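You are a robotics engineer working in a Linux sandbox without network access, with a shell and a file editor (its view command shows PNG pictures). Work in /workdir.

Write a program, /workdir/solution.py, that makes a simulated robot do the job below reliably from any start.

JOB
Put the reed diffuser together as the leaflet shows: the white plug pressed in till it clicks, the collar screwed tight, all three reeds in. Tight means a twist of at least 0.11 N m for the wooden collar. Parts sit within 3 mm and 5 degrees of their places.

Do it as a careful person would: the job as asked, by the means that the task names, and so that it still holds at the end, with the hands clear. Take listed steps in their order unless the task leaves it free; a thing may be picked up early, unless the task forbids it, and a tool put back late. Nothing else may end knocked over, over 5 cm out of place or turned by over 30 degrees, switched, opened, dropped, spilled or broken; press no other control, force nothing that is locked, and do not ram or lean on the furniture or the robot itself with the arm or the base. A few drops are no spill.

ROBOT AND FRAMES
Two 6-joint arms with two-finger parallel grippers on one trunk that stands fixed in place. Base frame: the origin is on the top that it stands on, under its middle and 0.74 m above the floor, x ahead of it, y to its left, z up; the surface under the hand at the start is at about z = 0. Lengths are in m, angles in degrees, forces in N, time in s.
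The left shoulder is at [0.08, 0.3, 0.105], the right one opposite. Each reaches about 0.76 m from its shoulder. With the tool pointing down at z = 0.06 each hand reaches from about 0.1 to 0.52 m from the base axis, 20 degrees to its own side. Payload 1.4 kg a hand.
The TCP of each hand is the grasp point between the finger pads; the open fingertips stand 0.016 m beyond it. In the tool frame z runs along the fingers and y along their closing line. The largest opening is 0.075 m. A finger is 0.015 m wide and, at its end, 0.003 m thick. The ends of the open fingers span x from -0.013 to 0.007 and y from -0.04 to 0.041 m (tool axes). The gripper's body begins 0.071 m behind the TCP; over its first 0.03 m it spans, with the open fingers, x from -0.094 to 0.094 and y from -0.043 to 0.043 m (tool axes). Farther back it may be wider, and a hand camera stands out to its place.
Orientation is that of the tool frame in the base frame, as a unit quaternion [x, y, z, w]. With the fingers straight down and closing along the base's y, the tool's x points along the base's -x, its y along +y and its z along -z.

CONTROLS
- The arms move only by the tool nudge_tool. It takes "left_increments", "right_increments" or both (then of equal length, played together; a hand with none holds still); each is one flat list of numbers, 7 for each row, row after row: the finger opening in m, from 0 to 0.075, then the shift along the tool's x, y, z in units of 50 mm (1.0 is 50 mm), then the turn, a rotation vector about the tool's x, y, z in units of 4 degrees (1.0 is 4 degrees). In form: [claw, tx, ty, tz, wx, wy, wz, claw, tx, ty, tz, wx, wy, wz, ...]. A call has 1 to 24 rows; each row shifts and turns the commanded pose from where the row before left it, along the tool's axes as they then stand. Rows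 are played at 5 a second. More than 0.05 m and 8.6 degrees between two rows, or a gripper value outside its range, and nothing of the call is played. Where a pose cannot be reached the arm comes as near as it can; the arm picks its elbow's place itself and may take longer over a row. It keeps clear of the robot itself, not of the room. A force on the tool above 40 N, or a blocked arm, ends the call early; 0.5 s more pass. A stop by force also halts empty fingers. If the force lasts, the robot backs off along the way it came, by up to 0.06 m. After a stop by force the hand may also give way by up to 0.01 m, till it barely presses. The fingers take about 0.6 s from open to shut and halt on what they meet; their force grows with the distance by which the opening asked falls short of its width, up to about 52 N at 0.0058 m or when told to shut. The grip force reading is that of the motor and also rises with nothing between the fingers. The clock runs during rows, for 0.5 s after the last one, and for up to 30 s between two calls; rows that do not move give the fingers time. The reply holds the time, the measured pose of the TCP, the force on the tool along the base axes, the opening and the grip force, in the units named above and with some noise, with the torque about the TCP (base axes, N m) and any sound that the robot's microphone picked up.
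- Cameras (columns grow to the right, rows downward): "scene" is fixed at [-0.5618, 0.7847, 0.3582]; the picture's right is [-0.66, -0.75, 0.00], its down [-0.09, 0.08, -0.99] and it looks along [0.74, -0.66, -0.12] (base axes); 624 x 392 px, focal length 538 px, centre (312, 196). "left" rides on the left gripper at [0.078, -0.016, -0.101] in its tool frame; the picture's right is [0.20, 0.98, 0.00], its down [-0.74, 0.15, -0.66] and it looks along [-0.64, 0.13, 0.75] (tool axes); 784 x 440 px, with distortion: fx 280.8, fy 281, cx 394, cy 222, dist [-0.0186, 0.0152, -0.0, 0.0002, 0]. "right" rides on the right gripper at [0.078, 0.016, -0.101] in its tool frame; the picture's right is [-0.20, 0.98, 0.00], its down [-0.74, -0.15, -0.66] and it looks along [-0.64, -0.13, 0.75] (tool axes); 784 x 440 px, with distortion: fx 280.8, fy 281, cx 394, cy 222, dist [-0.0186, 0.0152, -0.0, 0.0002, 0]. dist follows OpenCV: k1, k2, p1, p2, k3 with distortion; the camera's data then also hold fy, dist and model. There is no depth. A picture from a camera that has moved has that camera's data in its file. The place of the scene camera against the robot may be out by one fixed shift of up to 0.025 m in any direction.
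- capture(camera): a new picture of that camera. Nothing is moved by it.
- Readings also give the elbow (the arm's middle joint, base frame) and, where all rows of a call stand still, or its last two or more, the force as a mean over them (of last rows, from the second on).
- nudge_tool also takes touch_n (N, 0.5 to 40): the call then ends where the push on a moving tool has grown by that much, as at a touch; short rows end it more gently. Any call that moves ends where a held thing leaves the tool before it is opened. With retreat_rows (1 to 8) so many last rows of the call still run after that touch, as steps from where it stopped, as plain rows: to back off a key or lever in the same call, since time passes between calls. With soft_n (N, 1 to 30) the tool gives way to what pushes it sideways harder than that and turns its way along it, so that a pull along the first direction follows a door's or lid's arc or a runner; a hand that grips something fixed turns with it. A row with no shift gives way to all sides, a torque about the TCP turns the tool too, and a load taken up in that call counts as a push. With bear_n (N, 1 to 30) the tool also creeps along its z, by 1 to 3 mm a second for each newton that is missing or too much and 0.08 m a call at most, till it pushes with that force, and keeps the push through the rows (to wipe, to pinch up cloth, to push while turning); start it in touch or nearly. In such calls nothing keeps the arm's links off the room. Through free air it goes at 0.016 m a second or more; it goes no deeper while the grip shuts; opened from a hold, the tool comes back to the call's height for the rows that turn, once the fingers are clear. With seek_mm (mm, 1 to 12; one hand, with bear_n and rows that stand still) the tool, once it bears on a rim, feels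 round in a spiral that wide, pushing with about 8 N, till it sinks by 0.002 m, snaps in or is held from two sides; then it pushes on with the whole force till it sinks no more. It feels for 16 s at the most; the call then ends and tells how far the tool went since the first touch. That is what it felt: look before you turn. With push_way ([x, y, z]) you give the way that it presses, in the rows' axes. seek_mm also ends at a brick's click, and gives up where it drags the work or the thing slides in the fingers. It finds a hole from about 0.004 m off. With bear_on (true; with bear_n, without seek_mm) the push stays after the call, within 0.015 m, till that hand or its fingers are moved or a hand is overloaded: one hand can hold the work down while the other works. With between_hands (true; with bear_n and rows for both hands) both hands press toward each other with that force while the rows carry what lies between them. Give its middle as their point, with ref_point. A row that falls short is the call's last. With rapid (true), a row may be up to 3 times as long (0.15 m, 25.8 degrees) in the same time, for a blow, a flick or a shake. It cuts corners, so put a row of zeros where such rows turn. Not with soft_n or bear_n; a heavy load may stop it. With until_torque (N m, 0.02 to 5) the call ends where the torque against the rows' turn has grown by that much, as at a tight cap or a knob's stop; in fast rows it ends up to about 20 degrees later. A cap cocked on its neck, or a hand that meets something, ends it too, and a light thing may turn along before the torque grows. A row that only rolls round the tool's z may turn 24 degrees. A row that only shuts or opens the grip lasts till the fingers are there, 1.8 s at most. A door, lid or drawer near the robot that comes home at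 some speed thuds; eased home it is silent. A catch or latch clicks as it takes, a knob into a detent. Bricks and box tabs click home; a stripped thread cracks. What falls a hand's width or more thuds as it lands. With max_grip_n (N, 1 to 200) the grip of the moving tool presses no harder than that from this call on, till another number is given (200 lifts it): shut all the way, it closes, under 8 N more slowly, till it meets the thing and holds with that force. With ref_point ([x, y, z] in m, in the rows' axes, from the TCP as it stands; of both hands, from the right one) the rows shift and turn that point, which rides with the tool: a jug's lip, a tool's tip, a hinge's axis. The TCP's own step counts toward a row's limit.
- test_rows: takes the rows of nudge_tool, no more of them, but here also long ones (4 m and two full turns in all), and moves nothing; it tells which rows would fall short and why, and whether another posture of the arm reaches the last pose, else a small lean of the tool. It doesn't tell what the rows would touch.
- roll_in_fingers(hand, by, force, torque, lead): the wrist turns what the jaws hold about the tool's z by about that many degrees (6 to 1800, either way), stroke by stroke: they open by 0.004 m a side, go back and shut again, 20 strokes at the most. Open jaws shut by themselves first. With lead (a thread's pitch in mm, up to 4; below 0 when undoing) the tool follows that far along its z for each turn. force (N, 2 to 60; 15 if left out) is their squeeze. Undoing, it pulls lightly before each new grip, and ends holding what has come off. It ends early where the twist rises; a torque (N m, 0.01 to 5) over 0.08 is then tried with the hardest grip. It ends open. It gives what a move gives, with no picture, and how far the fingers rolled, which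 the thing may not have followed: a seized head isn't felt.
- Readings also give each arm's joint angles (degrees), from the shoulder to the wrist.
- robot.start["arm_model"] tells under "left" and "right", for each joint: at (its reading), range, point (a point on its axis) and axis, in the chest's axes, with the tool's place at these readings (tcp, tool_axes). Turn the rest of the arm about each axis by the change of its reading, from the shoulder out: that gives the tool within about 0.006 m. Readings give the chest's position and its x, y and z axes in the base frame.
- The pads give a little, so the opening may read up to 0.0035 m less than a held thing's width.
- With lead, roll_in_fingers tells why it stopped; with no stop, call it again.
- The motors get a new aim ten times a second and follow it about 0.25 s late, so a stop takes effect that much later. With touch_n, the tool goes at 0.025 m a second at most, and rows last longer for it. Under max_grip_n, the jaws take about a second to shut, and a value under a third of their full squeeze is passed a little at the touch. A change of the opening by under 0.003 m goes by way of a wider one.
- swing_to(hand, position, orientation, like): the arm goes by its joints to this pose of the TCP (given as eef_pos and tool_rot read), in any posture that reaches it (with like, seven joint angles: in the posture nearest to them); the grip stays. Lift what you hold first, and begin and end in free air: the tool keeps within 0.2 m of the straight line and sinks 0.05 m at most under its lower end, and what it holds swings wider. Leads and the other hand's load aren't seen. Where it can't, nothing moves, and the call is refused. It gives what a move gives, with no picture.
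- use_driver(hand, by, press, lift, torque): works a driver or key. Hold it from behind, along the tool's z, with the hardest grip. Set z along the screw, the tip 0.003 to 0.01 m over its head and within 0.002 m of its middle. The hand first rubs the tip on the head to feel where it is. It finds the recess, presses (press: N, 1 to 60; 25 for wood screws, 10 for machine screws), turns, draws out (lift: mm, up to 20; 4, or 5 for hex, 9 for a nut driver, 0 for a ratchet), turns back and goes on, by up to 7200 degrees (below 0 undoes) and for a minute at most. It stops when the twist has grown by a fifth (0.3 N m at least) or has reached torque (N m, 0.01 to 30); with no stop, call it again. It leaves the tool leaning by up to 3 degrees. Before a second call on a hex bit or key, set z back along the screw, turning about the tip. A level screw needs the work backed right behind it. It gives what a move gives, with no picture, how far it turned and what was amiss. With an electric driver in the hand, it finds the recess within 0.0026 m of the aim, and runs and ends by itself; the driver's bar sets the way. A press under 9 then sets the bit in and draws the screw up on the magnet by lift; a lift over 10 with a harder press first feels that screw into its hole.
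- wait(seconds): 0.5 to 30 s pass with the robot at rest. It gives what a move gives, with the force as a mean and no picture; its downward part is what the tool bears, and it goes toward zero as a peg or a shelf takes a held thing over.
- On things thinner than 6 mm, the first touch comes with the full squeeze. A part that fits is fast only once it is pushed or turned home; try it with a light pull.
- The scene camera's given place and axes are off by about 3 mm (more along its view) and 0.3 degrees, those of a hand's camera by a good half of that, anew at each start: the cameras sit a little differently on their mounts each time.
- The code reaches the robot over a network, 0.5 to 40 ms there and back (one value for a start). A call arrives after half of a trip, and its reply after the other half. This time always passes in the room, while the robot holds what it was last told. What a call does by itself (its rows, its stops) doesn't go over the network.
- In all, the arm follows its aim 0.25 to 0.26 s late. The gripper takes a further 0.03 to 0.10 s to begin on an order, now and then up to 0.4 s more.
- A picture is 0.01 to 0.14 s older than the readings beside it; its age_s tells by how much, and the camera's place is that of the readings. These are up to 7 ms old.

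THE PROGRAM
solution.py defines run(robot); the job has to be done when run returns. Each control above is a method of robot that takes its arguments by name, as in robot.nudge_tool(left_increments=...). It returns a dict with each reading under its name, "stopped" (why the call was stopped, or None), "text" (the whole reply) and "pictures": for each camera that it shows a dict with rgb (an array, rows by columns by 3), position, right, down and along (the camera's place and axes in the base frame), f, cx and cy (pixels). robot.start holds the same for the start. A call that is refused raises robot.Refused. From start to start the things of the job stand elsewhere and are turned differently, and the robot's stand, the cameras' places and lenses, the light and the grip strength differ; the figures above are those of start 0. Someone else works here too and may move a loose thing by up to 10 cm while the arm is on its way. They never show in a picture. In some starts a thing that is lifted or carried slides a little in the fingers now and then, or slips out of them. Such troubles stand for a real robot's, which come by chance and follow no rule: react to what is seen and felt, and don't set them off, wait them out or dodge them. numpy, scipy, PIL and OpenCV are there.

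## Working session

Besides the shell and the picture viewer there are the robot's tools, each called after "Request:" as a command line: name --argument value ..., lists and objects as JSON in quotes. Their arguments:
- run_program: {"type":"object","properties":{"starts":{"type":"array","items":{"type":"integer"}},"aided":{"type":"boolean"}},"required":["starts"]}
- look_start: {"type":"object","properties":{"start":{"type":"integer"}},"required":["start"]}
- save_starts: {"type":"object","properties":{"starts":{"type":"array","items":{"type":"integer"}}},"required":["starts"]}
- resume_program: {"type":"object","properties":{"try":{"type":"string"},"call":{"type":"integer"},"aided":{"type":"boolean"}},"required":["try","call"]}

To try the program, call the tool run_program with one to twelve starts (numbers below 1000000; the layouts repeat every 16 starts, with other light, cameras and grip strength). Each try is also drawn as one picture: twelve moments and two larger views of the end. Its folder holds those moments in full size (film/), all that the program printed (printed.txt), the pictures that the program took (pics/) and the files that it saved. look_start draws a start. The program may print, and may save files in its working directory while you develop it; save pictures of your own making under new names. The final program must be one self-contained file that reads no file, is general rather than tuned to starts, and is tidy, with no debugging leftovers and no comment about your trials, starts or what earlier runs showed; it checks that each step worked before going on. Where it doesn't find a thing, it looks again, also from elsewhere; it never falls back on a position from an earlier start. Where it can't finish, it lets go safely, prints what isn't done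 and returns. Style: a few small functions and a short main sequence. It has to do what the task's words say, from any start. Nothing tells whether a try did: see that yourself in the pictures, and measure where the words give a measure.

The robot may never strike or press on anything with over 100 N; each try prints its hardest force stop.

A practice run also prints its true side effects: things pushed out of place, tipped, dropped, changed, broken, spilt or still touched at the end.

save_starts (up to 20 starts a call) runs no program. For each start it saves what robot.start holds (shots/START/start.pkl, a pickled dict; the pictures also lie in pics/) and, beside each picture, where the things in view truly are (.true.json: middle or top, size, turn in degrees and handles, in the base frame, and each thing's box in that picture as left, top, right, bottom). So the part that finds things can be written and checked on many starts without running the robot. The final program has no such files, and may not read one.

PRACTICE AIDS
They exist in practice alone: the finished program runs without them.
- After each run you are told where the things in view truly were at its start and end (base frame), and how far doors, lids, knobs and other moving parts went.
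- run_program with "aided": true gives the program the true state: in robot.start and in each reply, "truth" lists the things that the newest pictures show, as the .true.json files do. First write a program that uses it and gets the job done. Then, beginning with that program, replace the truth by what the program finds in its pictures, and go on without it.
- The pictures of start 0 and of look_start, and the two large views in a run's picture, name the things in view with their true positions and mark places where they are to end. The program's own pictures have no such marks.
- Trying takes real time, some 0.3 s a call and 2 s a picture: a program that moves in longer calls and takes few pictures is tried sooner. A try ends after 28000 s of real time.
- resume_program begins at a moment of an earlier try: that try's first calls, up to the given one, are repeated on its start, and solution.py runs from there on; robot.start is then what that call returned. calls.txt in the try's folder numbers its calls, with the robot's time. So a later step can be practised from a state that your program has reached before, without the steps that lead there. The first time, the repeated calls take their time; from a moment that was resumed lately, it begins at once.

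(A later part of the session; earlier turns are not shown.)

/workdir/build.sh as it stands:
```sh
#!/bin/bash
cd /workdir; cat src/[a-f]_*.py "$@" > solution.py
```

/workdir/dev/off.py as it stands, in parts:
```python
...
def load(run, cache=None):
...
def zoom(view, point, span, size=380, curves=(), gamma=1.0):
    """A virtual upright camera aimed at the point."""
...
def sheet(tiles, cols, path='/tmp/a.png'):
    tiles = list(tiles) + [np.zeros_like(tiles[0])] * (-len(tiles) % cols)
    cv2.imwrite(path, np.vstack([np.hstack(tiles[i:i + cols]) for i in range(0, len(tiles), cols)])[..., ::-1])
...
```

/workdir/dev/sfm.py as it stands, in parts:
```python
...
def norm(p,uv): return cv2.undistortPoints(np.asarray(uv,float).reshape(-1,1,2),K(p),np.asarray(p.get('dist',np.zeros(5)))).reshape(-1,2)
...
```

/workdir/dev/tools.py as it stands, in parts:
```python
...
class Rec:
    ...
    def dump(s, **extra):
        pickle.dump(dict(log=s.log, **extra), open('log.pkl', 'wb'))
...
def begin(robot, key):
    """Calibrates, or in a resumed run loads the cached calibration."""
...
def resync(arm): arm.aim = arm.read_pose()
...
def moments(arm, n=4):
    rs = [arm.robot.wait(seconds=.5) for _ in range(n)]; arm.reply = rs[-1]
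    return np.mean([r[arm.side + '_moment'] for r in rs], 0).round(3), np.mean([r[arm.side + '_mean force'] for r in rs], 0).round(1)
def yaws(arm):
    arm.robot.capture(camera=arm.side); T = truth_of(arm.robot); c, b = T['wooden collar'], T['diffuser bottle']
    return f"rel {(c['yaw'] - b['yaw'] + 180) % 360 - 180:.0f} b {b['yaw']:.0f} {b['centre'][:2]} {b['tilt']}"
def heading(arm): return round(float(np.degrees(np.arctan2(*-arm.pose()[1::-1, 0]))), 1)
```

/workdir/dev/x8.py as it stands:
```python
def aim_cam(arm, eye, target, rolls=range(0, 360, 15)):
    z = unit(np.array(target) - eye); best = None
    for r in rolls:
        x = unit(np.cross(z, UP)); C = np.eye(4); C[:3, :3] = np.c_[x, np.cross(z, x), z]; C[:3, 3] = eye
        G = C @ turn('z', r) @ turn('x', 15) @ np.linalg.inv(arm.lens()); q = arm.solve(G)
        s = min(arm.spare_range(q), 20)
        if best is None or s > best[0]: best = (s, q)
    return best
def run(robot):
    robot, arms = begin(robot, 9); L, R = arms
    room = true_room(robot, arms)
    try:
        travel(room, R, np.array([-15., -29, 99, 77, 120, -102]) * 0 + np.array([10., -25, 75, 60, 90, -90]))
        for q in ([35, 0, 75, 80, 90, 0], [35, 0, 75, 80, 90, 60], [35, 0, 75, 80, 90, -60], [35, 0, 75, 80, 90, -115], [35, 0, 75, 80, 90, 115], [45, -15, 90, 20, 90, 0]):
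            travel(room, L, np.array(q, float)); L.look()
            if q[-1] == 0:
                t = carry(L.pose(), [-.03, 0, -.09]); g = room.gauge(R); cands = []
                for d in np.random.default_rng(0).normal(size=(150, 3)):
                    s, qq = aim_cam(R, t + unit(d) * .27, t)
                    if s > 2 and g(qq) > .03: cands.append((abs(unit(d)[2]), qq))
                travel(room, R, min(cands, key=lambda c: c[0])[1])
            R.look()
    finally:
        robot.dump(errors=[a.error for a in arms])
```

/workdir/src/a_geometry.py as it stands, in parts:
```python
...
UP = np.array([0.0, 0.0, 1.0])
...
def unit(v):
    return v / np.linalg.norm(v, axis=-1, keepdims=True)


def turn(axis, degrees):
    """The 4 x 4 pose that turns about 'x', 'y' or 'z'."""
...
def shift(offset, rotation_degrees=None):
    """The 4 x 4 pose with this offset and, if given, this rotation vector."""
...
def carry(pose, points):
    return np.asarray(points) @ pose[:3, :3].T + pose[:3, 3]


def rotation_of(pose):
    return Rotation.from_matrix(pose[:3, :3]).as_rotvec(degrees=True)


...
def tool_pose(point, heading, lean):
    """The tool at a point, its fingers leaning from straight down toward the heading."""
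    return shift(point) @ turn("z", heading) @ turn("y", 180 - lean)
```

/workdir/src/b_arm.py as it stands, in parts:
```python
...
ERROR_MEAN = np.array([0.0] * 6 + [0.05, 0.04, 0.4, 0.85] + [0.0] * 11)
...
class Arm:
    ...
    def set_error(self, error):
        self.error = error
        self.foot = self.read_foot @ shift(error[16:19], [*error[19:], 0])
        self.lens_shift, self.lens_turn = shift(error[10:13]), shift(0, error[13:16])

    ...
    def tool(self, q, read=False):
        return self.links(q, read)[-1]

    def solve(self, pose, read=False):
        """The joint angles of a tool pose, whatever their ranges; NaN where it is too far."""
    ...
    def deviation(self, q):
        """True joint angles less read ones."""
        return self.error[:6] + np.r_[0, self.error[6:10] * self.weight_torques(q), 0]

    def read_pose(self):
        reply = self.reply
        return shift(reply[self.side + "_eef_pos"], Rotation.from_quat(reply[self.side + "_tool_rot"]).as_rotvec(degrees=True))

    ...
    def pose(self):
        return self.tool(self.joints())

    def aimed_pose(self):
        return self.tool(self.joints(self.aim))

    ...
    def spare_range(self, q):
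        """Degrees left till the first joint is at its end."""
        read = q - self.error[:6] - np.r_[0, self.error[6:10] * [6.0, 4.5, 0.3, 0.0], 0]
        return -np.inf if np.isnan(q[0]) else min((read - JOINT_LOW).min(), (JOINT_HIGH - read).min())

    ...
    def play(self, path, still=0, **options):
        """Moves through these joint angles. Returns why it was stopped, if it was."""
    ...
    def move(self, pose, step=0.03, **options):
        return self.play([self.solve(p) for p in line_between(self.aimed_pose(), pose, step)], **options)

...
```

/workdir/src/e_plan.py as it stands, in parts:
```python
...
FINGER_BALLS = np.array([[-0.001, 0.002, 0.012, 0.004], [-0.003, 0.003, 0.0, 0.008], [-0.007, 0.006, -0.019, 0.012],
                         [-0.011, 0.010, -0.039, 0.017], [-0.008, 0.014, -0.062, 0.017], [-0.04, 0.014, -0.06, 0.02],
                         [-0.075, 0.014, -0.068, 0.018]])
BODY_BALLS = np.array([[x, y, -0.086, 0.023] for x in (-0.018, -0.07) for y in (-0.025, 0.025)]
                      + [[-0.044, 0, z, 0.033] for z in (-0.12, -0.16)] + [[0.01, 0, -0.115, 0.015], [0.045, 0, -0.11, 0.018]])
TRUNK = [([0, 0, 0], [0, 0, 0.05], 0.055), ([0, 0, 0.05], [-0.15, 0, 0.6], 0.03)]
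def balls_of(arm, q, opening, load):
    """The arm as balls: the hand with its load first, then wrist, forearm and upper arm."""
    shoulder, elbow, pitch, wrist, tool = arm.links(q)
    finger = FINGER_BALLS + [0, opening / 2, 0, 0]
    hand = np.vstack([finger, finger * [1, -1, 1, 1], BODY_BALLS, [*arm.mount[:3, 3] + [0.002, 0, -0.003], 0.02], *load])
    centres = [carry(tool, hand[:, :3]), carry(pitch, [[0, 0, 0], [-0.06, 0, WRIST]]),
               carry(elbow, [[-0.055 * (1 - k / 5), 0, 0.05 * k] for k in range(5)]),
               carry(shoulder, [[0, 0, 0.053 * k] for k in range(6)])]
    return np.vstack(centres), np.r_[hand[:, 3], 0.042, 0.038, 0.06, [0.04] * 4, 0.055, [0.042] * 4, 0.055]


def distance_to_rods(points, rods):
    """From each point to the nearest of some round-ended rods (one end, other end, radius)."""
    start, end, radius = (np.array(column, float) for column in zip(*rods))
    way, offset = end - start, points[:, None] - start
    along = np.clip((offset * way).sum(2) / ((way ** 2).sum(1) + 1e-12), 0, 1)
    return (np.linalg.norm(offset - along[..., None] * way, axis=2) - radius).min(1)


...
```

View /tmp/a.png

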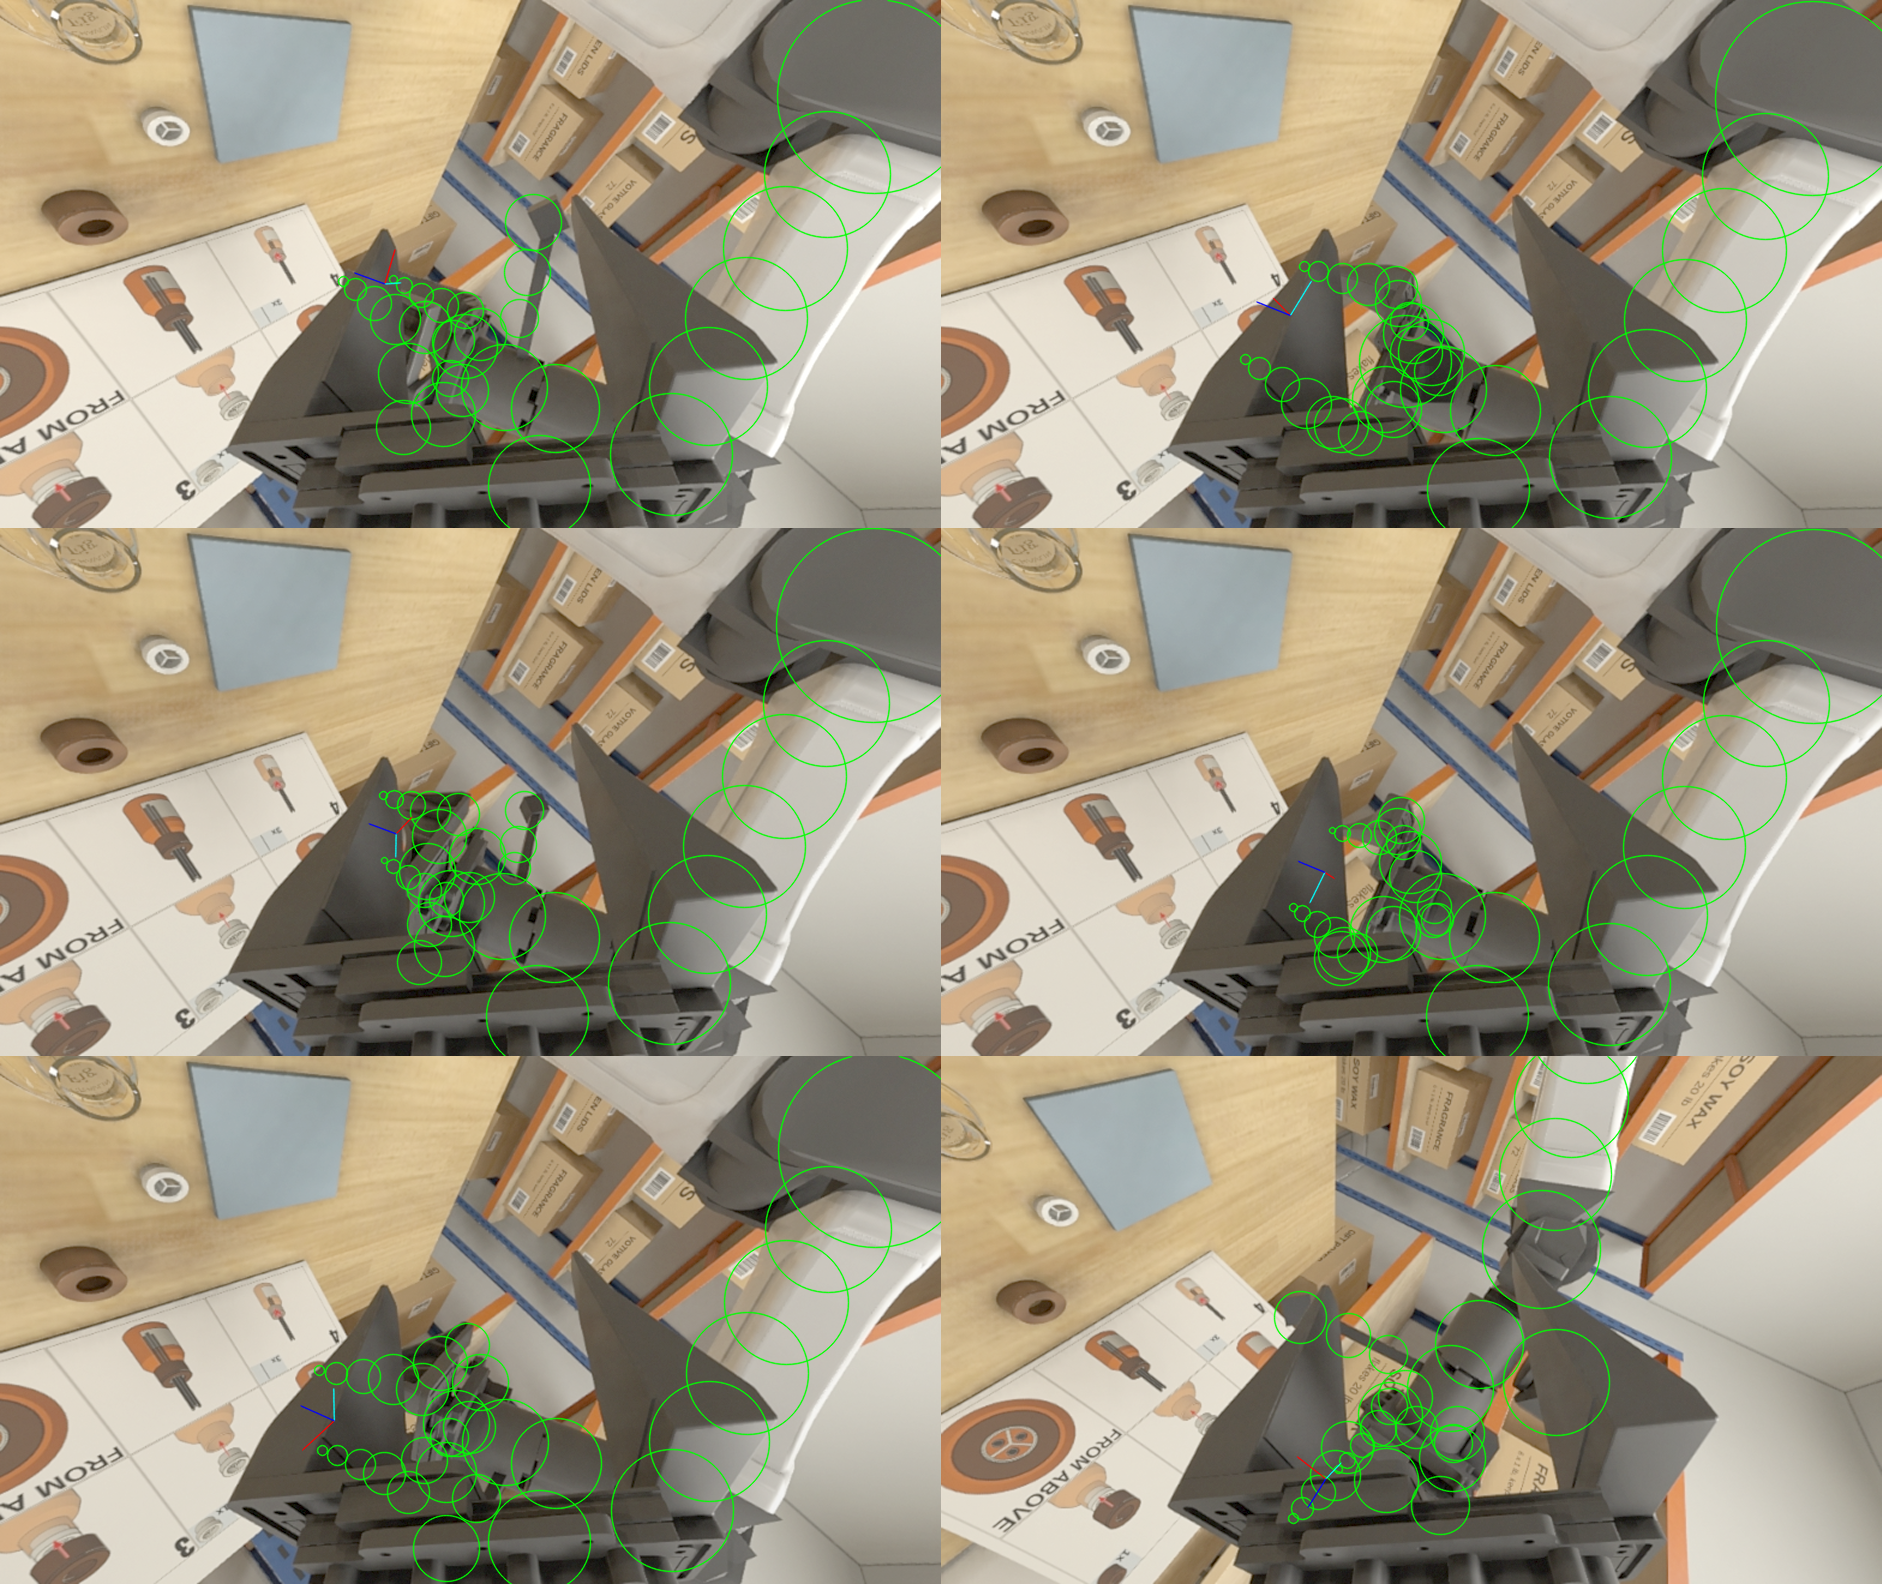

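```bash
cd /workdir; sed -i "s/turn('x', 15)/turn('x', -20)/; s/unit(d) \* .27/unit(d) * .24/" dev/x8.py; ./build.sh dev/tools.py dev/x8.py
```

```text
(no output)
```

Request:
resume_program --try "005_start9" --call 56 --aided true

```text
start 9: the program crashed; ended at 90 s after 9 calls; force stops 0; side effects: none; picture: runs/012_start9/film.png
truly, at the start (base frame, m): diffuser bottle middle [0.199, 0.036, 0.05], turned 112.0 degrees; diffuser reed middle [0.285, -0.108, 0.097], turned -91.0 degrees; diffuser reed middle [0.318, -0.159, 0.097], turned -91.0 degrees; diffuser reed middle [0.352, -0.21, 0.097], turned -91.0 degrees; neck plug middle [0.319, 0.079, 0.01], turned 81.0 degrees; wooden collar middle [0.403, 0.006, 0.015], turned 14.0 degrees; collar board middle [0.297, 0.192, 0.005], turned -89.0 degrees; reed board middle [0.317, -0.158, 0.02], turned -91.0 degrees; diffuser leaflet middle [0.581, 0.024, 0.133], turned -90.0 degrees
truly, at the end (base frame, m): diffuser bottle middle [0.199, 0.036, 0.05], turned 112.0 degrees; diffuser reed middle [0.285, -0.108, 0.097], turned -91.0 degrees; diffuser reed middle [0.318, -0.159, 0.097], turned -91.0 degrees; diffuser reed middle [0.352, -0.21, 0.097], turned -91.0 degrees; neck plug middle [0.319, 0.079, 0.01], turned 81.0 degrees; wooden collar middle [0.403, 0.006, 0.015], turned 14.0 degrees; collar board middle [0.297, 0.192, 0.005], turned -89.0 degrees; diffuser leaflet middle [0.581, 0.024, 0.133], turned -90.0 degrees; reed board middle [0.317, -0.158, 0.02], turned -91.0 degrees
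Traceback (most recent call last):
  File "solution.py", line 638, in run
    travel(room, L, np.array(q, float)); L.look()
    ~~~~~~^^^^^^^^^^^^^^^^^^^^^^^^^^^^^
  File "solution.py", line 577, in travel
    g = room.gauge(arm, **kw); assert g(q) > 0, ('blocked', g(q), q)
                                      ^^^^^^^^
AssertionError: ('blocked', np.float64(-0.007245183835581391), array([35.,  0., 75., 80., 90., 60.]))
```

```bash
cd /workdir; sed -i "s/g(qq) > .03/g(qq) > .07/; s/unit(d) \* .24/unit(d) * .27/; s/size=(150, 3)/size=(300, 3)/" dev/x8.py; ./build.sh dev/tools.py dev/x8.py
```

```text
(no output)
```

Request:
resume_program --try "005_start9" --call 56 --aided true

```text
start 9: the program ran to its end; ended at 131 s after 36 calls; force stops 0; side effects: none; picture: runs/013_start9/film.png
truly, at the start (base frame, m): diffuser bottle middle [0.199, 0.036, 0.05], turned 112.0 degrees; diffuser reed middle [0.285, -0.108, 0.097], turned -91.0 degrees; diffuser reed middle [0.318, -0.159, 0.097], turned -91.0 degrees; diffuser reed middle [0.352, -0.21, 0.097], turned -91.0 degrees; neck plug middle [0.319, 0.079, 0.01], turned 81.0 degrees; wooden collar middle [0.403, 0.006, 0.015], turned 14.0 degrees; collar board middle [0.297, 0.192, 0.005], turned -89.0 degrees; reed board middle [0.317, -0.158, 0.02], turned -91.0 degrees; diffuser leaflet middle [0.581, 0.024, 0.133], turned -90.0 degrees
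truly, at the end (base frame, m): diffuser bottle middle [0.199, 0.036, 0.05], turned 112.0 degrees; diffuser reed middle [0.285, -0.108, 0.097], turned -91.0 degrees; diffuser reed middle [0.318, -0.159, 0.097], turned -91.0 degrees; diffuser reed middle [0.352, -0.21, 0.097], turned -91.0 degrees; neck plug middle [0.319, 0.079, 0.01], turned 81.0 degrees; wooden collar middle [0.403, 0.006, 0.015], turned 14.0 degrees; diffuser leaflet middle [0.581, 0.024, 0.133], turned -90.0 degrees; reed board middle [0.317, -0.158, 0.02], turned -91.0 degrees
```

```bash
cd /workdir; cat > /tmp/v.py <<'E'
exec(open('/workdir/dev/off.py').read())
arms, views, d = load('013_start9', 9)
tiles=[]
for l,r in zip(views[0::2],views[1::2]):
    q=l.read+arms[0].deviation(l.read); C,Rr=balls_of(arms[0],q,.075,())
    t=carry(l.tool,[-.02,0,-.07]); pts=[]
    for c,rad in zip(C[:-11],Rr):
        z=unit(c-r.origin); x=unit(np.cross(z,UP)); y=np.cross(z,x); a=np.linspace(0,2*np.pi,int(rad*1500)+6)[:,None]
        pts.append(c+rad*(np.cos(a)*x+np.sin(a)*y))
    tiles.append(zoom(r,t,.26,620,pts,gamma=.5))
sheet(tiles,3)
E
python3 /tmp/v.py
```

```text
(no output)
```

View /tmp/a.png

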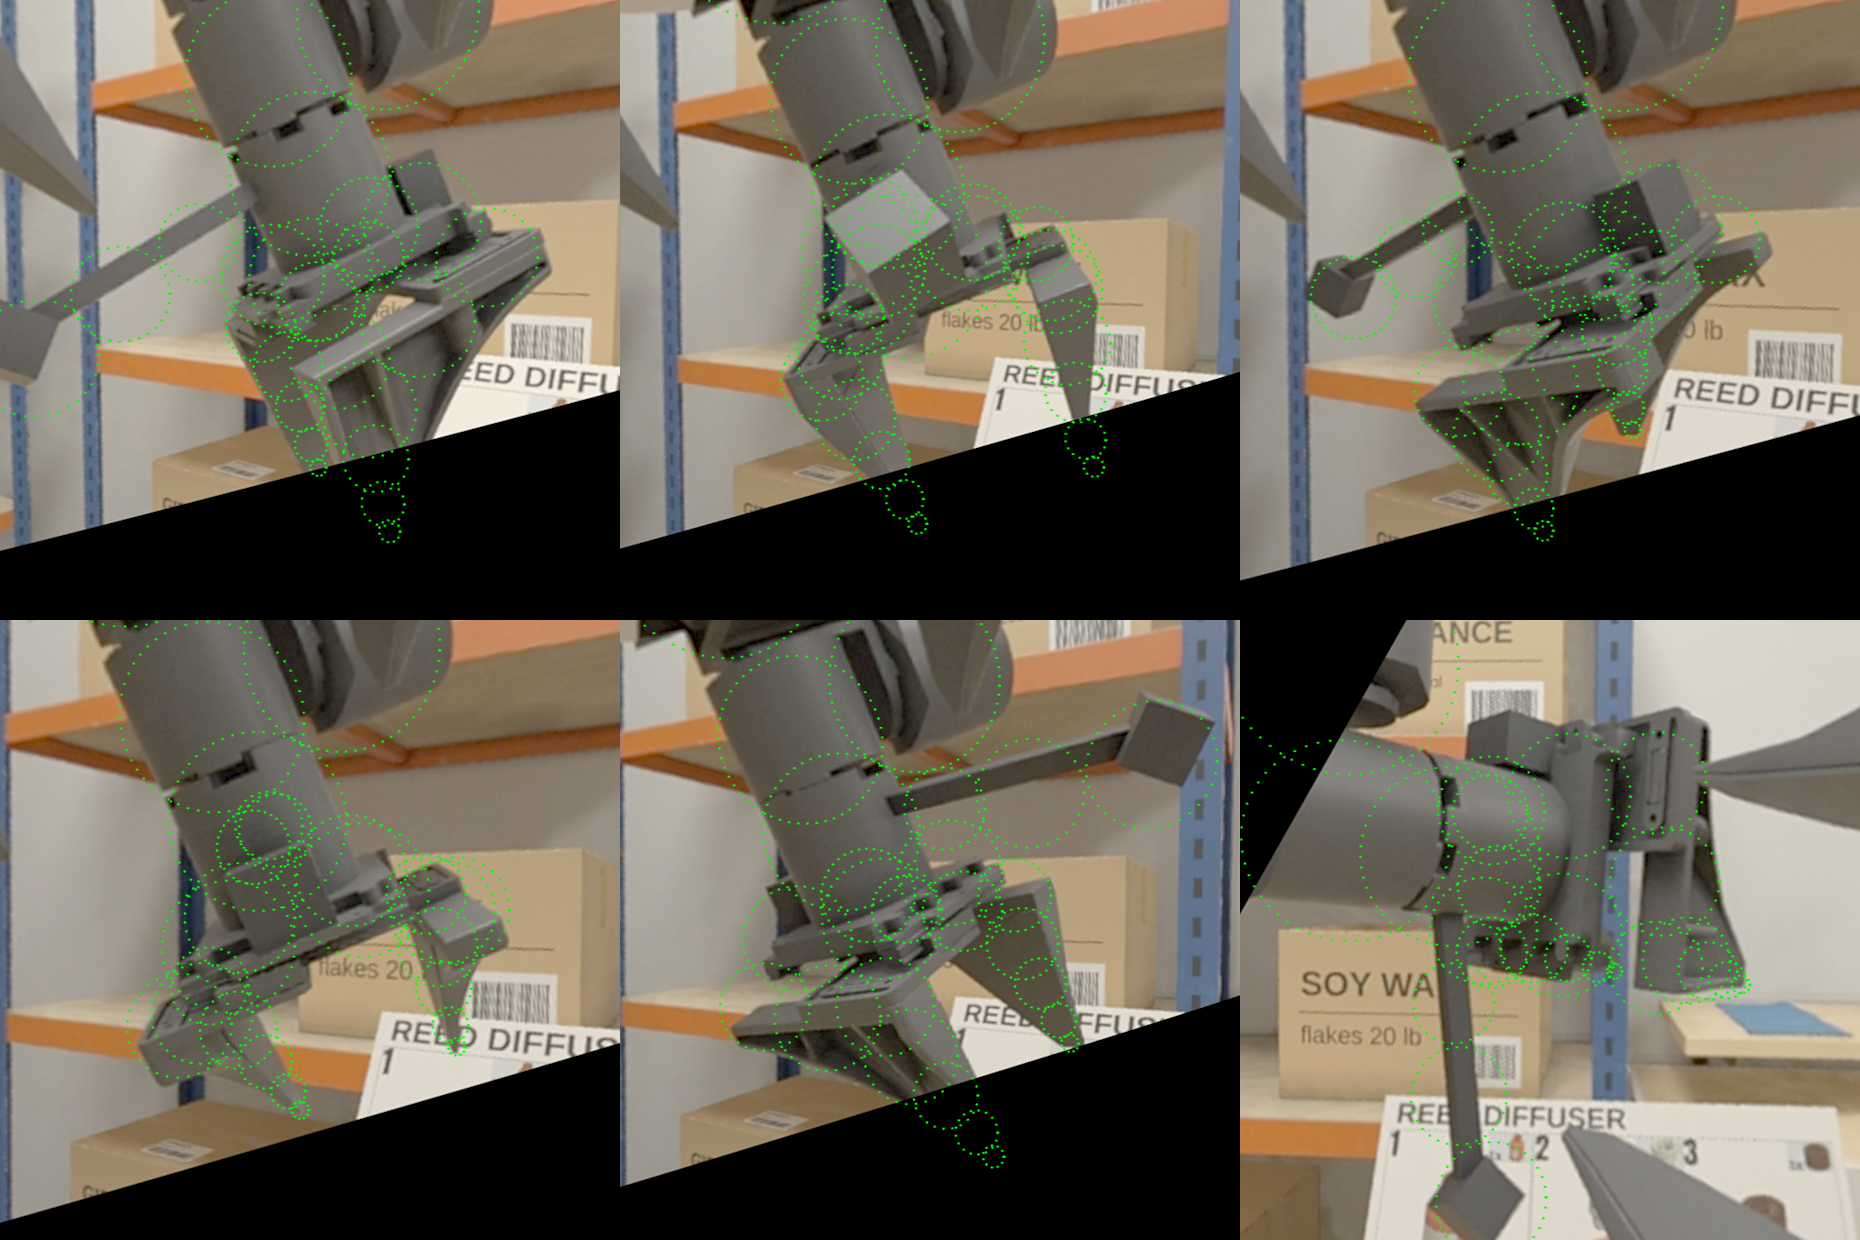

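```bash
cd /workdir; python3 - <<'E'
s=open('src/e_plan.py').read()
s=s.replace("[-0.008, 0.014, -0.062, 0.017]","[-0.005, 0.015, -0.056, 0.016]")
s=s.replace("[[0.01, 0, -0.115, 0.015], [0.045, 0, -0.11, 0.018]])","[[-0.082, 0, -0.1, 0.018], [0.005, 0, -0.125, 0.012], [0.03, 0, -0.12, 0.014], [0.052, 0, -0.116, 0.016]])")
s=s.replace("[0.002, 0, -0.003], 0.02]","[0.005, 0, -0.007], 0.021]")
open('src/e_plan.py','w').write(s)
E
cat > /tmp/s.py <<'E'
exec(open('/workdir/dev/off.py').read())
arms, views, d = load('013_start9', 9)
for a in arms: a.set_error(ERROR_MEAN)
def balls(arm,G,op):
    q=arm.solve(G)
    if not arm.spare_range(q)>4: return None
    C,R=balls_of(arm,q,op,())
    if (C[:,2]-R)[:-6].min()<0.008: return None
    if (distance_to_rods(C,TRUNK)-R).min()<.01 or (C[:,0]+R).max()>.46: return None
    return C,R
for b in ([.2,.04],[.25,0],[.3,.05],[.25,.1],[.15,0],[.2,-.1]):
  for h,s in ((0,1),(1,0)):
    H=[];S=[]
    for hd in range(-180,180,10):
        for l in (-60,-55,-50,-45,45,50,55,60,65):
            for z in (.035,.05):
                G=tool_pose([*b,z],hd,l)@shift([0,0,-.005]); x=balls(arms[h],G,.058)
                if x: H.append(((hd,l,z),*x))
        for l in (0,15,30,50):
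            xs=[balls(arms[s],tool_pose([*b,.108],hd+k,l),.055) for k in (-15,15)]
            if all(xs): S.append(((hd,l),np.vstack([x[0] for x in xs]),np.concatenate([x[1] for x in xs])))
    res={}
    for a,C,R in H:
        for c,C2,R2 in S:
            m=(np.linalg.norm(C[:,None]-C2,axis=2)-R[:,None]-R2).min(); k=('up' if a[1]<0 else 'dn',c[1])
            if m>res.get(k,(-1,))[0]: res[k]=(round(m*1000)/1000,a,c)
    print(b,'holder',arms[h].side)
    for k in sorted(res): print('    ',k,res[k])
E
time python3 /tmp/s.py
```

```text
[0.2, 0.04] holder left
     ('dn', 0) (-0.015, (-20, 60, 0.05), (-20, 0))
     ('dn', 15) (-0.018, (-130, 60, 0.05), (50, 15))
     ('dn', 30) (-0.009, (-40, 60, 0.05), (140, 30))
     ('dn', 50) (0.003, (-130, 60, 0.05), (50, 50))
     ('up', 0) (0.006, (40, -55, 0.05), (170, 0))
     ('up', 15) (-0.007, (20, -55, 0.05), (160, 15))
     ('up', 30) (0.0, (70, -55, 0.05), (50, 30))
     ('up', 50) (0.023, (20, -55, 0.05), (0, 50))
[0.2, 0.04] holder right
     ('dn', 0) (-0.011, (-10, 60, 0.05), (-10, 0))
     ('dn', 15) (-0.018, (40, 60, 0.05), (-140, 15))
     ('dn', 30) (-0.009, (150, 60, 0.05), (-30, 30))
     ('dn', 50) (0.003, (50, 60, 0.05), (-130, 50))
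     ('up', 0) (0.006, (-30, -55, 0.05), (-160, 0))
     ('up', 15) (0.001, (170, -55, 0.05), (10, 15))
     ('up', 30) (0.0, (-60, -55, 0.05), (-40, 30))
     ('up', 50) (0.023, (-60, -55, 0.05), (-40, 50))
[0.25, 0] holder left
     ('dn', 0) (-0.011, (20, 60, 0.05), (20, 0))
     ('dn', 15) (-0.018, (-130, 60, 0.05), (50, 15))
     ('dn', 30) (-0.009, (-40, 60, 0.05), (140, 30))
     ('dn', 50) (0.003, (-130, 60, 0.05), (50, 50))
     ('up', 0) (0.006, (-150, -55, 0.05), (40, 0))
     ('up', 15) (0.001, (-150, -55, 0.05), (10, 15))
     ('up', 30) (0.0, (70, -55, 0.05), (50, 30))
     ('up', 50) (0.023, (50, -55, 0.05), (30, 50))
[0.25, 0] holder right
     ('dn', 0) (-0.011, (0, 60, 0.05), (0, 0))
     ('dn', 15) (-0.018, (30, 60, 0.05), (-150, 15))
     ('dn', 30) (-0.009, (130, 60, 0.05), (-50, 30))
     ('dn', 50) (0.003, (60, 60, 0.05), (-120, 50))
     ('up', 0) (0.006, (-180, -55, 0.05), (-10, 0))
     ('up', 15) (0.001, (170, -55, 0.05), (10, 15))
     ('up', 30) (0.0, (-70, -55, 0.05), (-50, 30))
     ('up', 50) (0.023, (-70, -55, 0.05), (-50, 50))
[0.3, 0.05] holder left
     ('dn', 0) (-0.025, (0, 60, 0.05), (160, 0))
     ('dn', 15) (-0.018, (-120, 60, 0.05), (60, 15))
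     ('dn', 30) (-0.009, (-60, 60, 0.05), (120, 30))
     ('dn', 50) (0.003, (-120, 60, 0.05), (60, 50))
     ('up', 0) (-0.015, (70, -55, 0.05), (160, 0))
     ('up', 15) (0.001, (-140, -55, 0.05), (20, 15))
     ('up', 30) (0.0, (80, -55, 0.05), (60, 30))
     ('up', 50) (0.023, (70, -55, 0.05), (50, 50))
[0.3, 0.05] holder right
     ('dn', 0) (-0.011, (0, 60, 0.05), (0, 0))
     ('dn', 15) (-0.018, (40, 60, 0.05), (-140, 15))
     ('dn', 30) (-0.009, (120, 60, 0.05), (-60, 30))
     ('dn', 50) (0.003, (70, 60, 0.05), (-110, 50))
     ('up', 0) (0.006, (-180, -55, 0.05), (-10, 0))
     ('up', 15) (0.001, (170, -55, 0.05), (10, 15))
     ('up', 30) (0.0, (-70, -55, 0.05), (-50, 30))
     ('up', 50) (0.023, (-70, -55, 0.05), (-50, 50))
[0.25, 0.1] holder left
     ('dn', 15) (-0.018, (-120, 60, 0.05), (60, 15))
     ('dn', 30) (-0.009, (-50, 60, 0.05), (130, 30))
     ('dn', 50) (0.003, (-120, 60, 0.05), (60, 50))
     ('up', 15) (0.001, (-130, -55, 0.05), (30, 15))
     ('up', 30) (0.0, (90, -55, 0.05), (70, 30))
     ('up', 50) (0.023, (50, -55, 0.05), (30, 50))
[0.25, 0.1] holder right
     ('dn', 0) (-0.011, (10, 60, 0.05), (10, 0))
     ('dn', 15) (-0.018, (40, 60, 0.05), (-140, 15))
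     ('dn', 30) (-0.009, (140, 60, 0.05), (-40, 30))
     ('dn', 50) (0.003, (70, 60, 0.05), (-110, 50))
     ('up', 0) (0.006, (-180, -55, 0.05), (-10, 0))
     ('up', 15) (0.001, (-170, -55, 0.05), (30, 15))
     ('up', 30) (0.0, (-60, -55, 0.05), (-40, 30))
     ('up', 50) (0.023, (-60, -55, 0.05), (-40, 50))
[0.15, 0] holder left
     ('dn', 0) (-0.023, (-160, 50, 0.05), (110, 0))
     ('dn', 15) (-0.018, (-150, 60, 0.05), (30, 15))
     ('dn', 30) (-0.009, (-50, 60, 0.05), (130, 30))
     ('dn', 50) (0.003, (-130, 60, 0.05), (50, 50))
     ('up', 0) (0.006, (40, -55, 0.05), (170, 0))
     ('up', 15) (0.001, (10, -55, 0.05), (170, 15))
     ('up', 30) (0.0, (60, -55, 0.05), (40, 30))
     ('up', 50) (0.019, (60, -55, 0.05), (50, 50))
[0.15, 0] holder right
     ('dn', 0) (-0.023, (50, 50, 0.05), (-40, 0))
     ('dn', 15) (-0.018, (50, 60, 0.05), (-130, 15))
     ('dn', 30) (-0.009, (140, 60, 0.05), (-40, 30))
     ('dn', 50) (0.003, (50, 60, 0.05), (-130, 50))
     ('up', 0) (0.006, (-40, -55, 0.05), (-170, 0))
     ('up', 15) (0.001, (-10, -55, 0.05), (-170, 15))
     ('up', 30) (0.0, (-60, -55, 0.05), (-40, 30))
     ('up', 50) (0.02, (-60, -55, 0.05), (-50, 50))
[0.2, -0.1] holder left
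     ('dn', 0) (-0.011, (10, 60, 0.05), (10, 0))
     ('dn', 15) (-0.018, (-150, 60, 0.05), (30, 15))
     ('dn', 30) (-0.009, (-50, 60, 0.05), (130, 30))
     ('dn', 50) (0.003, (-150, 60, 0.05), (30, 50))
     ('up', 0) (0.006, (170, -55, 0.05), (0, 0))
     ('up', 15) (0.001, (-180, -55, 0.05), (-20, 15))
     ('up', 30) (0.0, (50, -55, 0.05), (30, 30))
     ('up', 50) (0.023, (30, -55, 0.05), (10, 50))
[0.2, -0.1] holder right
     ('dn', 0) (-0.016, (20, 60, 0.05), (30, 0))
     ('dn', 15) (-0.018, (40, 60, 0.05), (-140, 15))
     ('dn', 30) (-0.009, (120, 60, 0.05), (-60, 30))
     ('dn', 50) (0.003, (50, 60, 0.05), (-130, 50))
     ('up', 0) (0.006, (-40, -55, 0.05), (-170, 0))
     ('up', 15) (-0.01, (140, -50, 0.05), (-10, 15))
     ('up', 30) (0.0, (-160, -55, 0.05), (-140, 30))
     ('up', 50) (0.023, (-90, -55, 0.05), (-70, 50))
real	0m22.222s
user	0m22.202s
sys	0m0.200s
```

```bash
cd /workdir; cat > dev/x9.py <<'E'
def run(robot):
    robot, arms = begin(robot, 9); L, R = arms; data = []
    try:
        L.opening = 0.0; L.play([], still=2, max_grip_n=200); resync(L); G = L.aimed_pose(); p = G[:3, 3]
        def go(d, r):
            L.move(shift(p + np.array(d) / 1000, r) @ shift(-p) @ G, step=.005); first = L.reply
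            M, F = moments(L, 3); data.append((L.aim.copy(), L.read_pose(), F, M, first)); print(d, r, F, M, (L.pose()[:3, 3] * 1000).round(1))
        for z in (0, -4, -8, -12, -16): go([0, 0, z], [0, 0, 0])
        for k in range(5):
            for s in (1, -1):
                x = np.zeros(6); x[k] = s * (3 if k < 2 else 2); x[2] -= 16; go(x[:3], x[3:])
        print(yaws(L))
    finally:
        robot.dump(errors=[a.error for a in arms], data=data)
E
./build.sh dev/tools.py dev/x9.py
```

```text
(no output)
```

Request:
resume_program --try "009_start9" --call 174 --aided true

```text
start 9: the program ran to its end; ended at 283 s after 63 calls; force stops 0; side effects: reed collar is still touched; picture: runs/014_start9/film.png
truly, at the start (base frame, m): diffuser bottle middle [0.199, 0.036, 0.05], turned 112.0 degrees; diffuser reed middle [0.285, -0.108, 0.097], turned -91.0 degrees; diffuser reed middle [0.318, -0.159, 0.097], turned -91.0 degrees; diffuser reed middle [0.352, -0.21, 0.097], turned -91.0 degrees; neck plug middle [0.319, 0.079, 0.01], turned 81.0 degrees; wooden collar middle [0.403, 0.006, 0.015], turned 14.0 degrees; collar board middle [0.297, 0.192, 0.005], turned -89.0 degrees; reed board middle [0.317, -0.158, 0.02], turned -91.0 degrees; diffuser leaflet middle [0.581, 0.024, 0.133], turned -90.0 degrees
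truly, at the end (base frame, m): diffuser bottle middle [0.189, 0.033, 0.051], turned 99.0 degrees; diffuser reed middle [0.285, -0.108, 0.097], turned -91.0 degrees; diffuser reed middle [0.318, -0.159, 0.097], turned -91.0 degrees; diffuser reed middle [0.352, -0.21, 0.097], turned -91.0 degrees; neck plug middle [0.187, 0.034, 0.099], turned 28.0 degrees; wooden collar middle [0.187, 0.034, 0.1], turned 74.0 degrees; collar board middle [0.297, 0.192, 0.005], turned -89.0 degrees; reed board middle [0.317, -0.158, 0.02], turned -91.0 degrees; diffuser leaflet middle [0.581, 0.024, 0.133], turned -90.0 degrees
[0, 0, 0] [0, 0, 0] [-0.2 -0.1 -0. ] [ 0.023  0.03  -0.007] [206.3  38.7 109.4]
[0, 0, -4] [0, 0, 0] [ 2.6 -2.7 11.8] [ 0.333 -0.113 -0.017] [205.7  39.1 108.3]
[0, 0, -8] [0, 0, 0] [ 3.  -1.3 18. ] [ 0.46  -0.067 -0.06 ] [204.5  39.4 107.7]
[0, 0, -12] [0, 0, 0] [ 3.7  0.5 22.9] [ 0.507 -0.04  -0.05 ] [203.4  39.9 106.6]
[0, 0, -16] [0, 0, 0] [ 3.8  0.8 26.2] [ 0.57  -0.013 -0.033] [202.4  40.3 103.9]
[  3.   0. -16.] [0. 0. 0.] [ 2.   0.8 25.1] [ 0.573 -0.097 -0.037] [203.1  39.7 104.4]
[ -3.   0. -16.] [0. 0. 0.] [ 5.1  1.3 26.8] [ 0.467  0.03  -0.07 ] [200.3  39.6 103.4]
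[  0.   3. -16.] [0. 0. 0.] [ 2.8 -0.4 26.2] [ 0.607 -0.057 -0.057] [201.3  40.4 104.5]
[  0.  -3. -16.] [0. 0. 0.] [ 4.2  2.9 24.9] [ 0.397  0.07  -0.037] [200.5  38.1 104. ]
[  0.   0. -14.] [0. 0. 0.] [ 3.   0.6 23.3] [ 0.493  0.037 -0.057] [200.8  38.3 105.9]
[  0.   0. -18.] [0. 0. 0.] [ 3.9  0.1 28.1] [ 0.617 -0.033 -0.04 ] [199.4  39.  102.6]
[  0.   0. -16.] [2. 0. 0.] [ 3.3  2.7 23.9] [-0.05   0.043  0.02 ] [200.   36.9 104. ]
[  0.   0. -16.] [-2.  0.  0.] [ 2.5  0.8 25.8] [ 0.697 -0.093 -0.09 ] [198.2  40.6 104.5]
[  0.   0. -16.] [0. 2. 0.] [ 2.3  0.9 24.8] [ 0.483 -0.167 -0.007] [199.5  37.3 104.7]
[  0.   0. -16.] [ 0. -2.  0.] [ 2.   1.3 24.6] [ 0.3    0.22  -0.037] [195.5  38.  104.9]
rel -25 b 99 [0.189, 0.033] 2
```

```bash
cd /workdir; cat > /tmp/v.py <<'E'
exec(open('/workdir/dev/off.py').read())
arms, views, d = load('014_start9', 9); L=arms[0]
def jac(arm,q):
    G=arm.tool(q,read=True); J=[]
    for s in np.eye(6)*.01:
        H=arm.tool(q+s,read=True); J.append(np.r_[H[:3,3]-G[:3,3], np.radians(rotation_of(H@np.linalg.inv(G)))]/np.radians(.01))
    return np.array(J).T
for aim,pose,F,M,first in d['data']:
    qa,qm=L.solve(aim,read=True),L.solve(pose,read=True); tau=-jac(L,qm).T@np.r_[F,M]
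    print((qa-qm).round(2),tau.round(2),'  first',first['left_contact_force'],first['left_moment'])
E
python3 /tmp/v.py
```

```text
[ 0.   -0.   -0.   -0.    0.01  0.  ] [-0.07 -0.04 -0.05 -0.05  0.05  0.  ]   first [0.8, 0.3, -0.4] [0.03, -0.01, 0.0]
[ 0.07  0.32  0.26 -0.44  0.22  0.07] [ 0.3   2.97  3.53  0.49  0.2  -0.14]   first [3.3, -0.9, 12.6] [0.39, -0.08, -0.04]
[ 0.14  1.02  0.2  -0.62  0.59  0.02] [ 0.55  4.52  4.67  0.08  0.28 -0.06]   first [3.1, -1.2, 18.4] [0.44, -0.1, -0.08]
[ 0.15  1.23  0.57 -1.32  0.79 -0.09] [ 0.98  5.77  5.51 -0.29  0.26 -0.01]   first [3.4, 0.3, 22.7] [0.48, -0.01, -0.03]
[ 0.24  1.19  0.85 -1.88  1.14  0.01] [ 1.06  6.57  6.14 -0.49  0.39 -0.02]   first [4.6, -0.3, 28.2] [0.58, -0.06, -0.06]
[ 0.12  1.16  0.87 -2.15  1.65 -0.23] [ 0.59  6.34  5.62 -0.71  0.53  0.  ]   first [1.7, 1.1, 25.7] [0.62, -0.04, -0.03]
[ 0.33  1.12  0.81 -1.55  1.25  0.32] [ 1.43  6.77  6.45 -0.33  0.31  0.02]   first [6.4, 1.0, 26.5] [0.46, 0.08, -0.05]
[ 0.17  1.07  1.   -1.68  1.92 -0.19] [ 0.62  6.54  6.25 -0.38  0.64 -0.05]   first [2.9, -0.2, 26.2] [0.66, -0.11, -0.06]
[ 0.24  1.38  0.54 -1.96  1.55  0.14] [ 1.45  6.33  5.52 -0.75  0.27  0.07]   first [4.4, 2.3, 24.9] [0.34, 0.09, 0.01]
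[ 0.12  1.07  0.85 -1.72  1.81 -0.13] [ 0.81  5.84  5.41 -0.48  0.5  -0.  ]   first [2.9, 0.1, 22.9] [0.46, 0.01, -0.01]
[ 0.1   1.32  0.7  -1.92  2.02 -0.14] [ 1.    7.04  6.71 -0.41  0.57 -0.06]   first [3.9, 0.5, 28.0] [0.67, -0.07, -0.06]
[ 0.35  1.3   0.46 -1.1   2.77  0.39] [ 1.24  6.46  5.47 -0.54  0.6   0.06]   first [3.3, 3.3, 24.0] [-0.14, 0.05, 0.02]
[ 0.17  1.18  0.8  -2.54  2.1  -0.19] [ 0.66  6.33  5.88 -0.63  0.56  0.  ]   first [3.9, 0.8, 26.1] [0.76, -0.12, -0.07]
[ 0.12  1.39  0.53 -1.44  2.35 -0.22] [ 0.72  6.36  5.62 -0.63  0.63 -0.04]   first [2.1, 0.5, 24.8] [0.49, -0.17, 0.0]
[ 0.31  1.15  0.68 -2.26  3.7  -0.19] [ 0.65  6.18  5.53 -0.67  0.92  0.01]   first [1.0, 0.6, 24.7] [0.22, 0.23, -0.02]
```

```bash
cd /workdir; cat >> dev/tools.py <<'E'
STIFF = np.array([5., 5, 6, .55, .27, .25])
def jac(arm, q):
    G = arm.tool(q); J = []
    for s in np.eye(6) * .01:
        H = arm.tool(q + s); J.append(np.r_[H[:3, 3] - G[:3, 3], np.radians(rotation_of(H @ np.linalg.inv(G)))] / np.radians(.01))
    return np.array(J).T
E
cat > dev/x10.py <<'E'
def run(robot):
    robot, arms = begin(robot, 9); L, R = arms; data = []
    try:
        L.opening = 0.0; L.play([], still=2, max_grip_n=200); resync(L); G = L.aimed_pose(); p = G[:3, 3].copy()
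        want = np.array([0, 0, 20., 0, 0, 0]); asked = want.copy() * .6
        for k, a in enumerate([0, 0, 0, 0, 6, 12, 18, 24, 28, 32, 36, 40, 44, 48, 52, 56]):
            q = L.solve(shift(p) @ turn('z', -a) @ shift(-p) @ G)
            L.play([q - jac(L, q).T @ asked / STIFF]); first = L.reply
            M, F = moments(L, 2); miss = want - np.r_[F, M]; miss[5] = 0
            asked += miss * .6
            cop = np.array([-M[1] + F[0] * .107, M[0] + F[1] * .107]) / F[2] * 1000
            print(a, heading(L), F, M, first['left_moment'][2], 'cop', cop.round(), (L.pose()[:3, 3] * 1000).round(1), yaws(L))
    finally:
        robot.dump(errors=[a.error for a in arms], data=data)
E
./build.sh dev/tools.py dev/x10.py
```

```text
(no output)
```

Request:
resume_program --try "009_start9" --call 174 --aided true

```text
start 9: the program ran to its end; ended at 271 s after 66 calls; force stops 0; side effects: reed collar is still touched; picture: runs/015_start9/film.png
truly, at the start (base frame, m): diffuser bottle middle [0.199, 0.036, 0.05], turned 112.0 degrees; diffuser reed middle [0.285, -0.108, 0.097], turned -91.0 degrees; diffuser reed middle [0.318, -0.159, 0.097], turned -91.0 degrees; diffuser reed middle [0.352, -0.21, 0.097], turned -91.0 degrees; neck plug middle [0.319, 0.079, 0.01], turned 81.0 degrees; wooden collar middle [0.403, 0.006, 0.015], turned 14.0 degrees; collar board middle [0.297, 0.192, 0.005], turned -89.0 degrees; reed board middle [0.317, -0.158, 0.02], turned -91.0 degrees; diffuser leaflet middle [0.581, 0.024, 0.133], turned -90.0 degrees
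truly, at the end (base frame, m): diffuser bottle middle [0.196, 0.037, 0.05], turned 92.0 degrees; diffuser reed middle [0.285, -0.108, 0.097], turned -91.0 degrees; diffuser reed middle [0.318, -0.159, 0.097], turned -91.0 degrees; diffuser reed middle [0.352, -0.21, 0.097], turned -91.0 degrees; neck plug middle [0.196, 0.037, 0.098], turned 21.0 degrees; wooden collar middle [0.196, 0.037, 0.098], turned 19.0 degrees; collar board middle [0.297, 0.192, 0.005], turned -89.0 degrees; reed board middle [0.317, -0.158, 0.02], turned -91.0 degrees; diffuser leaflet middle [0.581, 0.024, 0.133], turned -90.0 degrees
0 19.9 [-0.3  0.1 11.3] [ 0.105 -0.085 -0.025] 0.02 cop [ 5. 10.] [207.4  39.4 107.8] rel -33 b 105 [0.197, 0.036] 0
0 19.9 [ 0.1 -0.6 16.3] [ 0.2    0.015 -0.015] -0.02 cop [-0.  8.] [207.3  39.9 107.4] rel -33 b 105 [0.197, 0.036] 0
0 20.0 [ 1.5 -2.4 20.7] [ 0.225 -0.065 -0.02 ] -0.1 cop [11. -2.] [207.1  39.9 107.2] rel -33 b 105 [0.197, 0.036] 0
0 20.0 [-1.1  1.3 17.8] [-0.05  -0.255  0.   ] 0.03 cop [8. 5.] [207.2  39.2 107.2] rel -33 b 105 [0.197, 0.036] 0
6 14.4 [-0.3 -0.2 18.3] [ 0.005 -0.16   0.05 ] 0.05 cop [ 7. -1.] [207.2  39.4 107.2] rel -38 b 105 [0.197, 0.036] 0
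12 8.1 [-0.8  1.  17. ] [-0.185 -0.055  0.04 ] 0.1 cop [-2. -5.] [206.9  38.9 107.1] rel -45 b 105 [0.197, 0.036] 0
18 2.4 [ 0.2 -0.5 21.2] [-0.165 -0.205  0.075] 0.13 cop [ 11. -10.] [206.9  39.  106.8] rel -50 b 105 [0.197, 0.036] 0
24 -3.5 [-0.4  1.2 17.5] [-0.235  0.045  0.09 ] 0.14 cop [-5. -6.] [206.4  38.5 106.9] rel -56 b 105 [0.197, 0.036] 0
28 -7.0 [ 0.1  0.1 20.6] [-0.03   0.005  0.065] 0.16 cop [ 0. -1.] [206.2  38.9 106.7] rel -59 b 105 [0.197, 0.036] 0
32 -10.7 [ 0.4  0.2 18.6] [0.02  0.045 0.09 ] 0.17 cop [-0.  2.] [206.1  39.  106.8] rel -62 b 104 [0.197, 0.036] 0
36 -14.8 [-0.5 -0.4 20.6] [ 0.08  -0.035  0.1  ] 0.17 cop [-1.  2.] [206.4  39.3 106.7] rel -66 b 104 [0.197, 0.036] 0
40 -18.6 [ 0.1  0.2 19. ] [-0.11  -0.085  0.165] 0.21 cop [ 5. -5.] [206.7  39.5 106.7] rel -69 b 103 [0.197, 0.036] 0
44 -22.8 [-0.9 -0.  18.4] [-0.065 -0.105  0.145] 0.16 cop [ 0. -4.] [206.4  39.2 106.7] rel -73 b 103 [0.197, 0.036] 0
48 -26.7 [-0.3  0.6 20.8] [-0.145 -0.085  0.17 ] 0.3 cop [ 3. -4.] [206.   38.7 106.4] rel -73 b 99 [0.197, 0.036] 0
52 -30.7 [-0.8  0.1 19.1] [-0.04  -0.155  0.145] 0.22 cop [ 4. -2.] [205.5  39.3 106.6] rel -73 b 95 [0.196, 0.036] 0
56 -34.4 [-0.6 -0.1 21.2] [-0.05  -0.115  0.18 ] 0.3 cop [ 2. -3.] [204.8  39.4 106.4] rel -73 b 92 [0.196, 0.037] 0
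```

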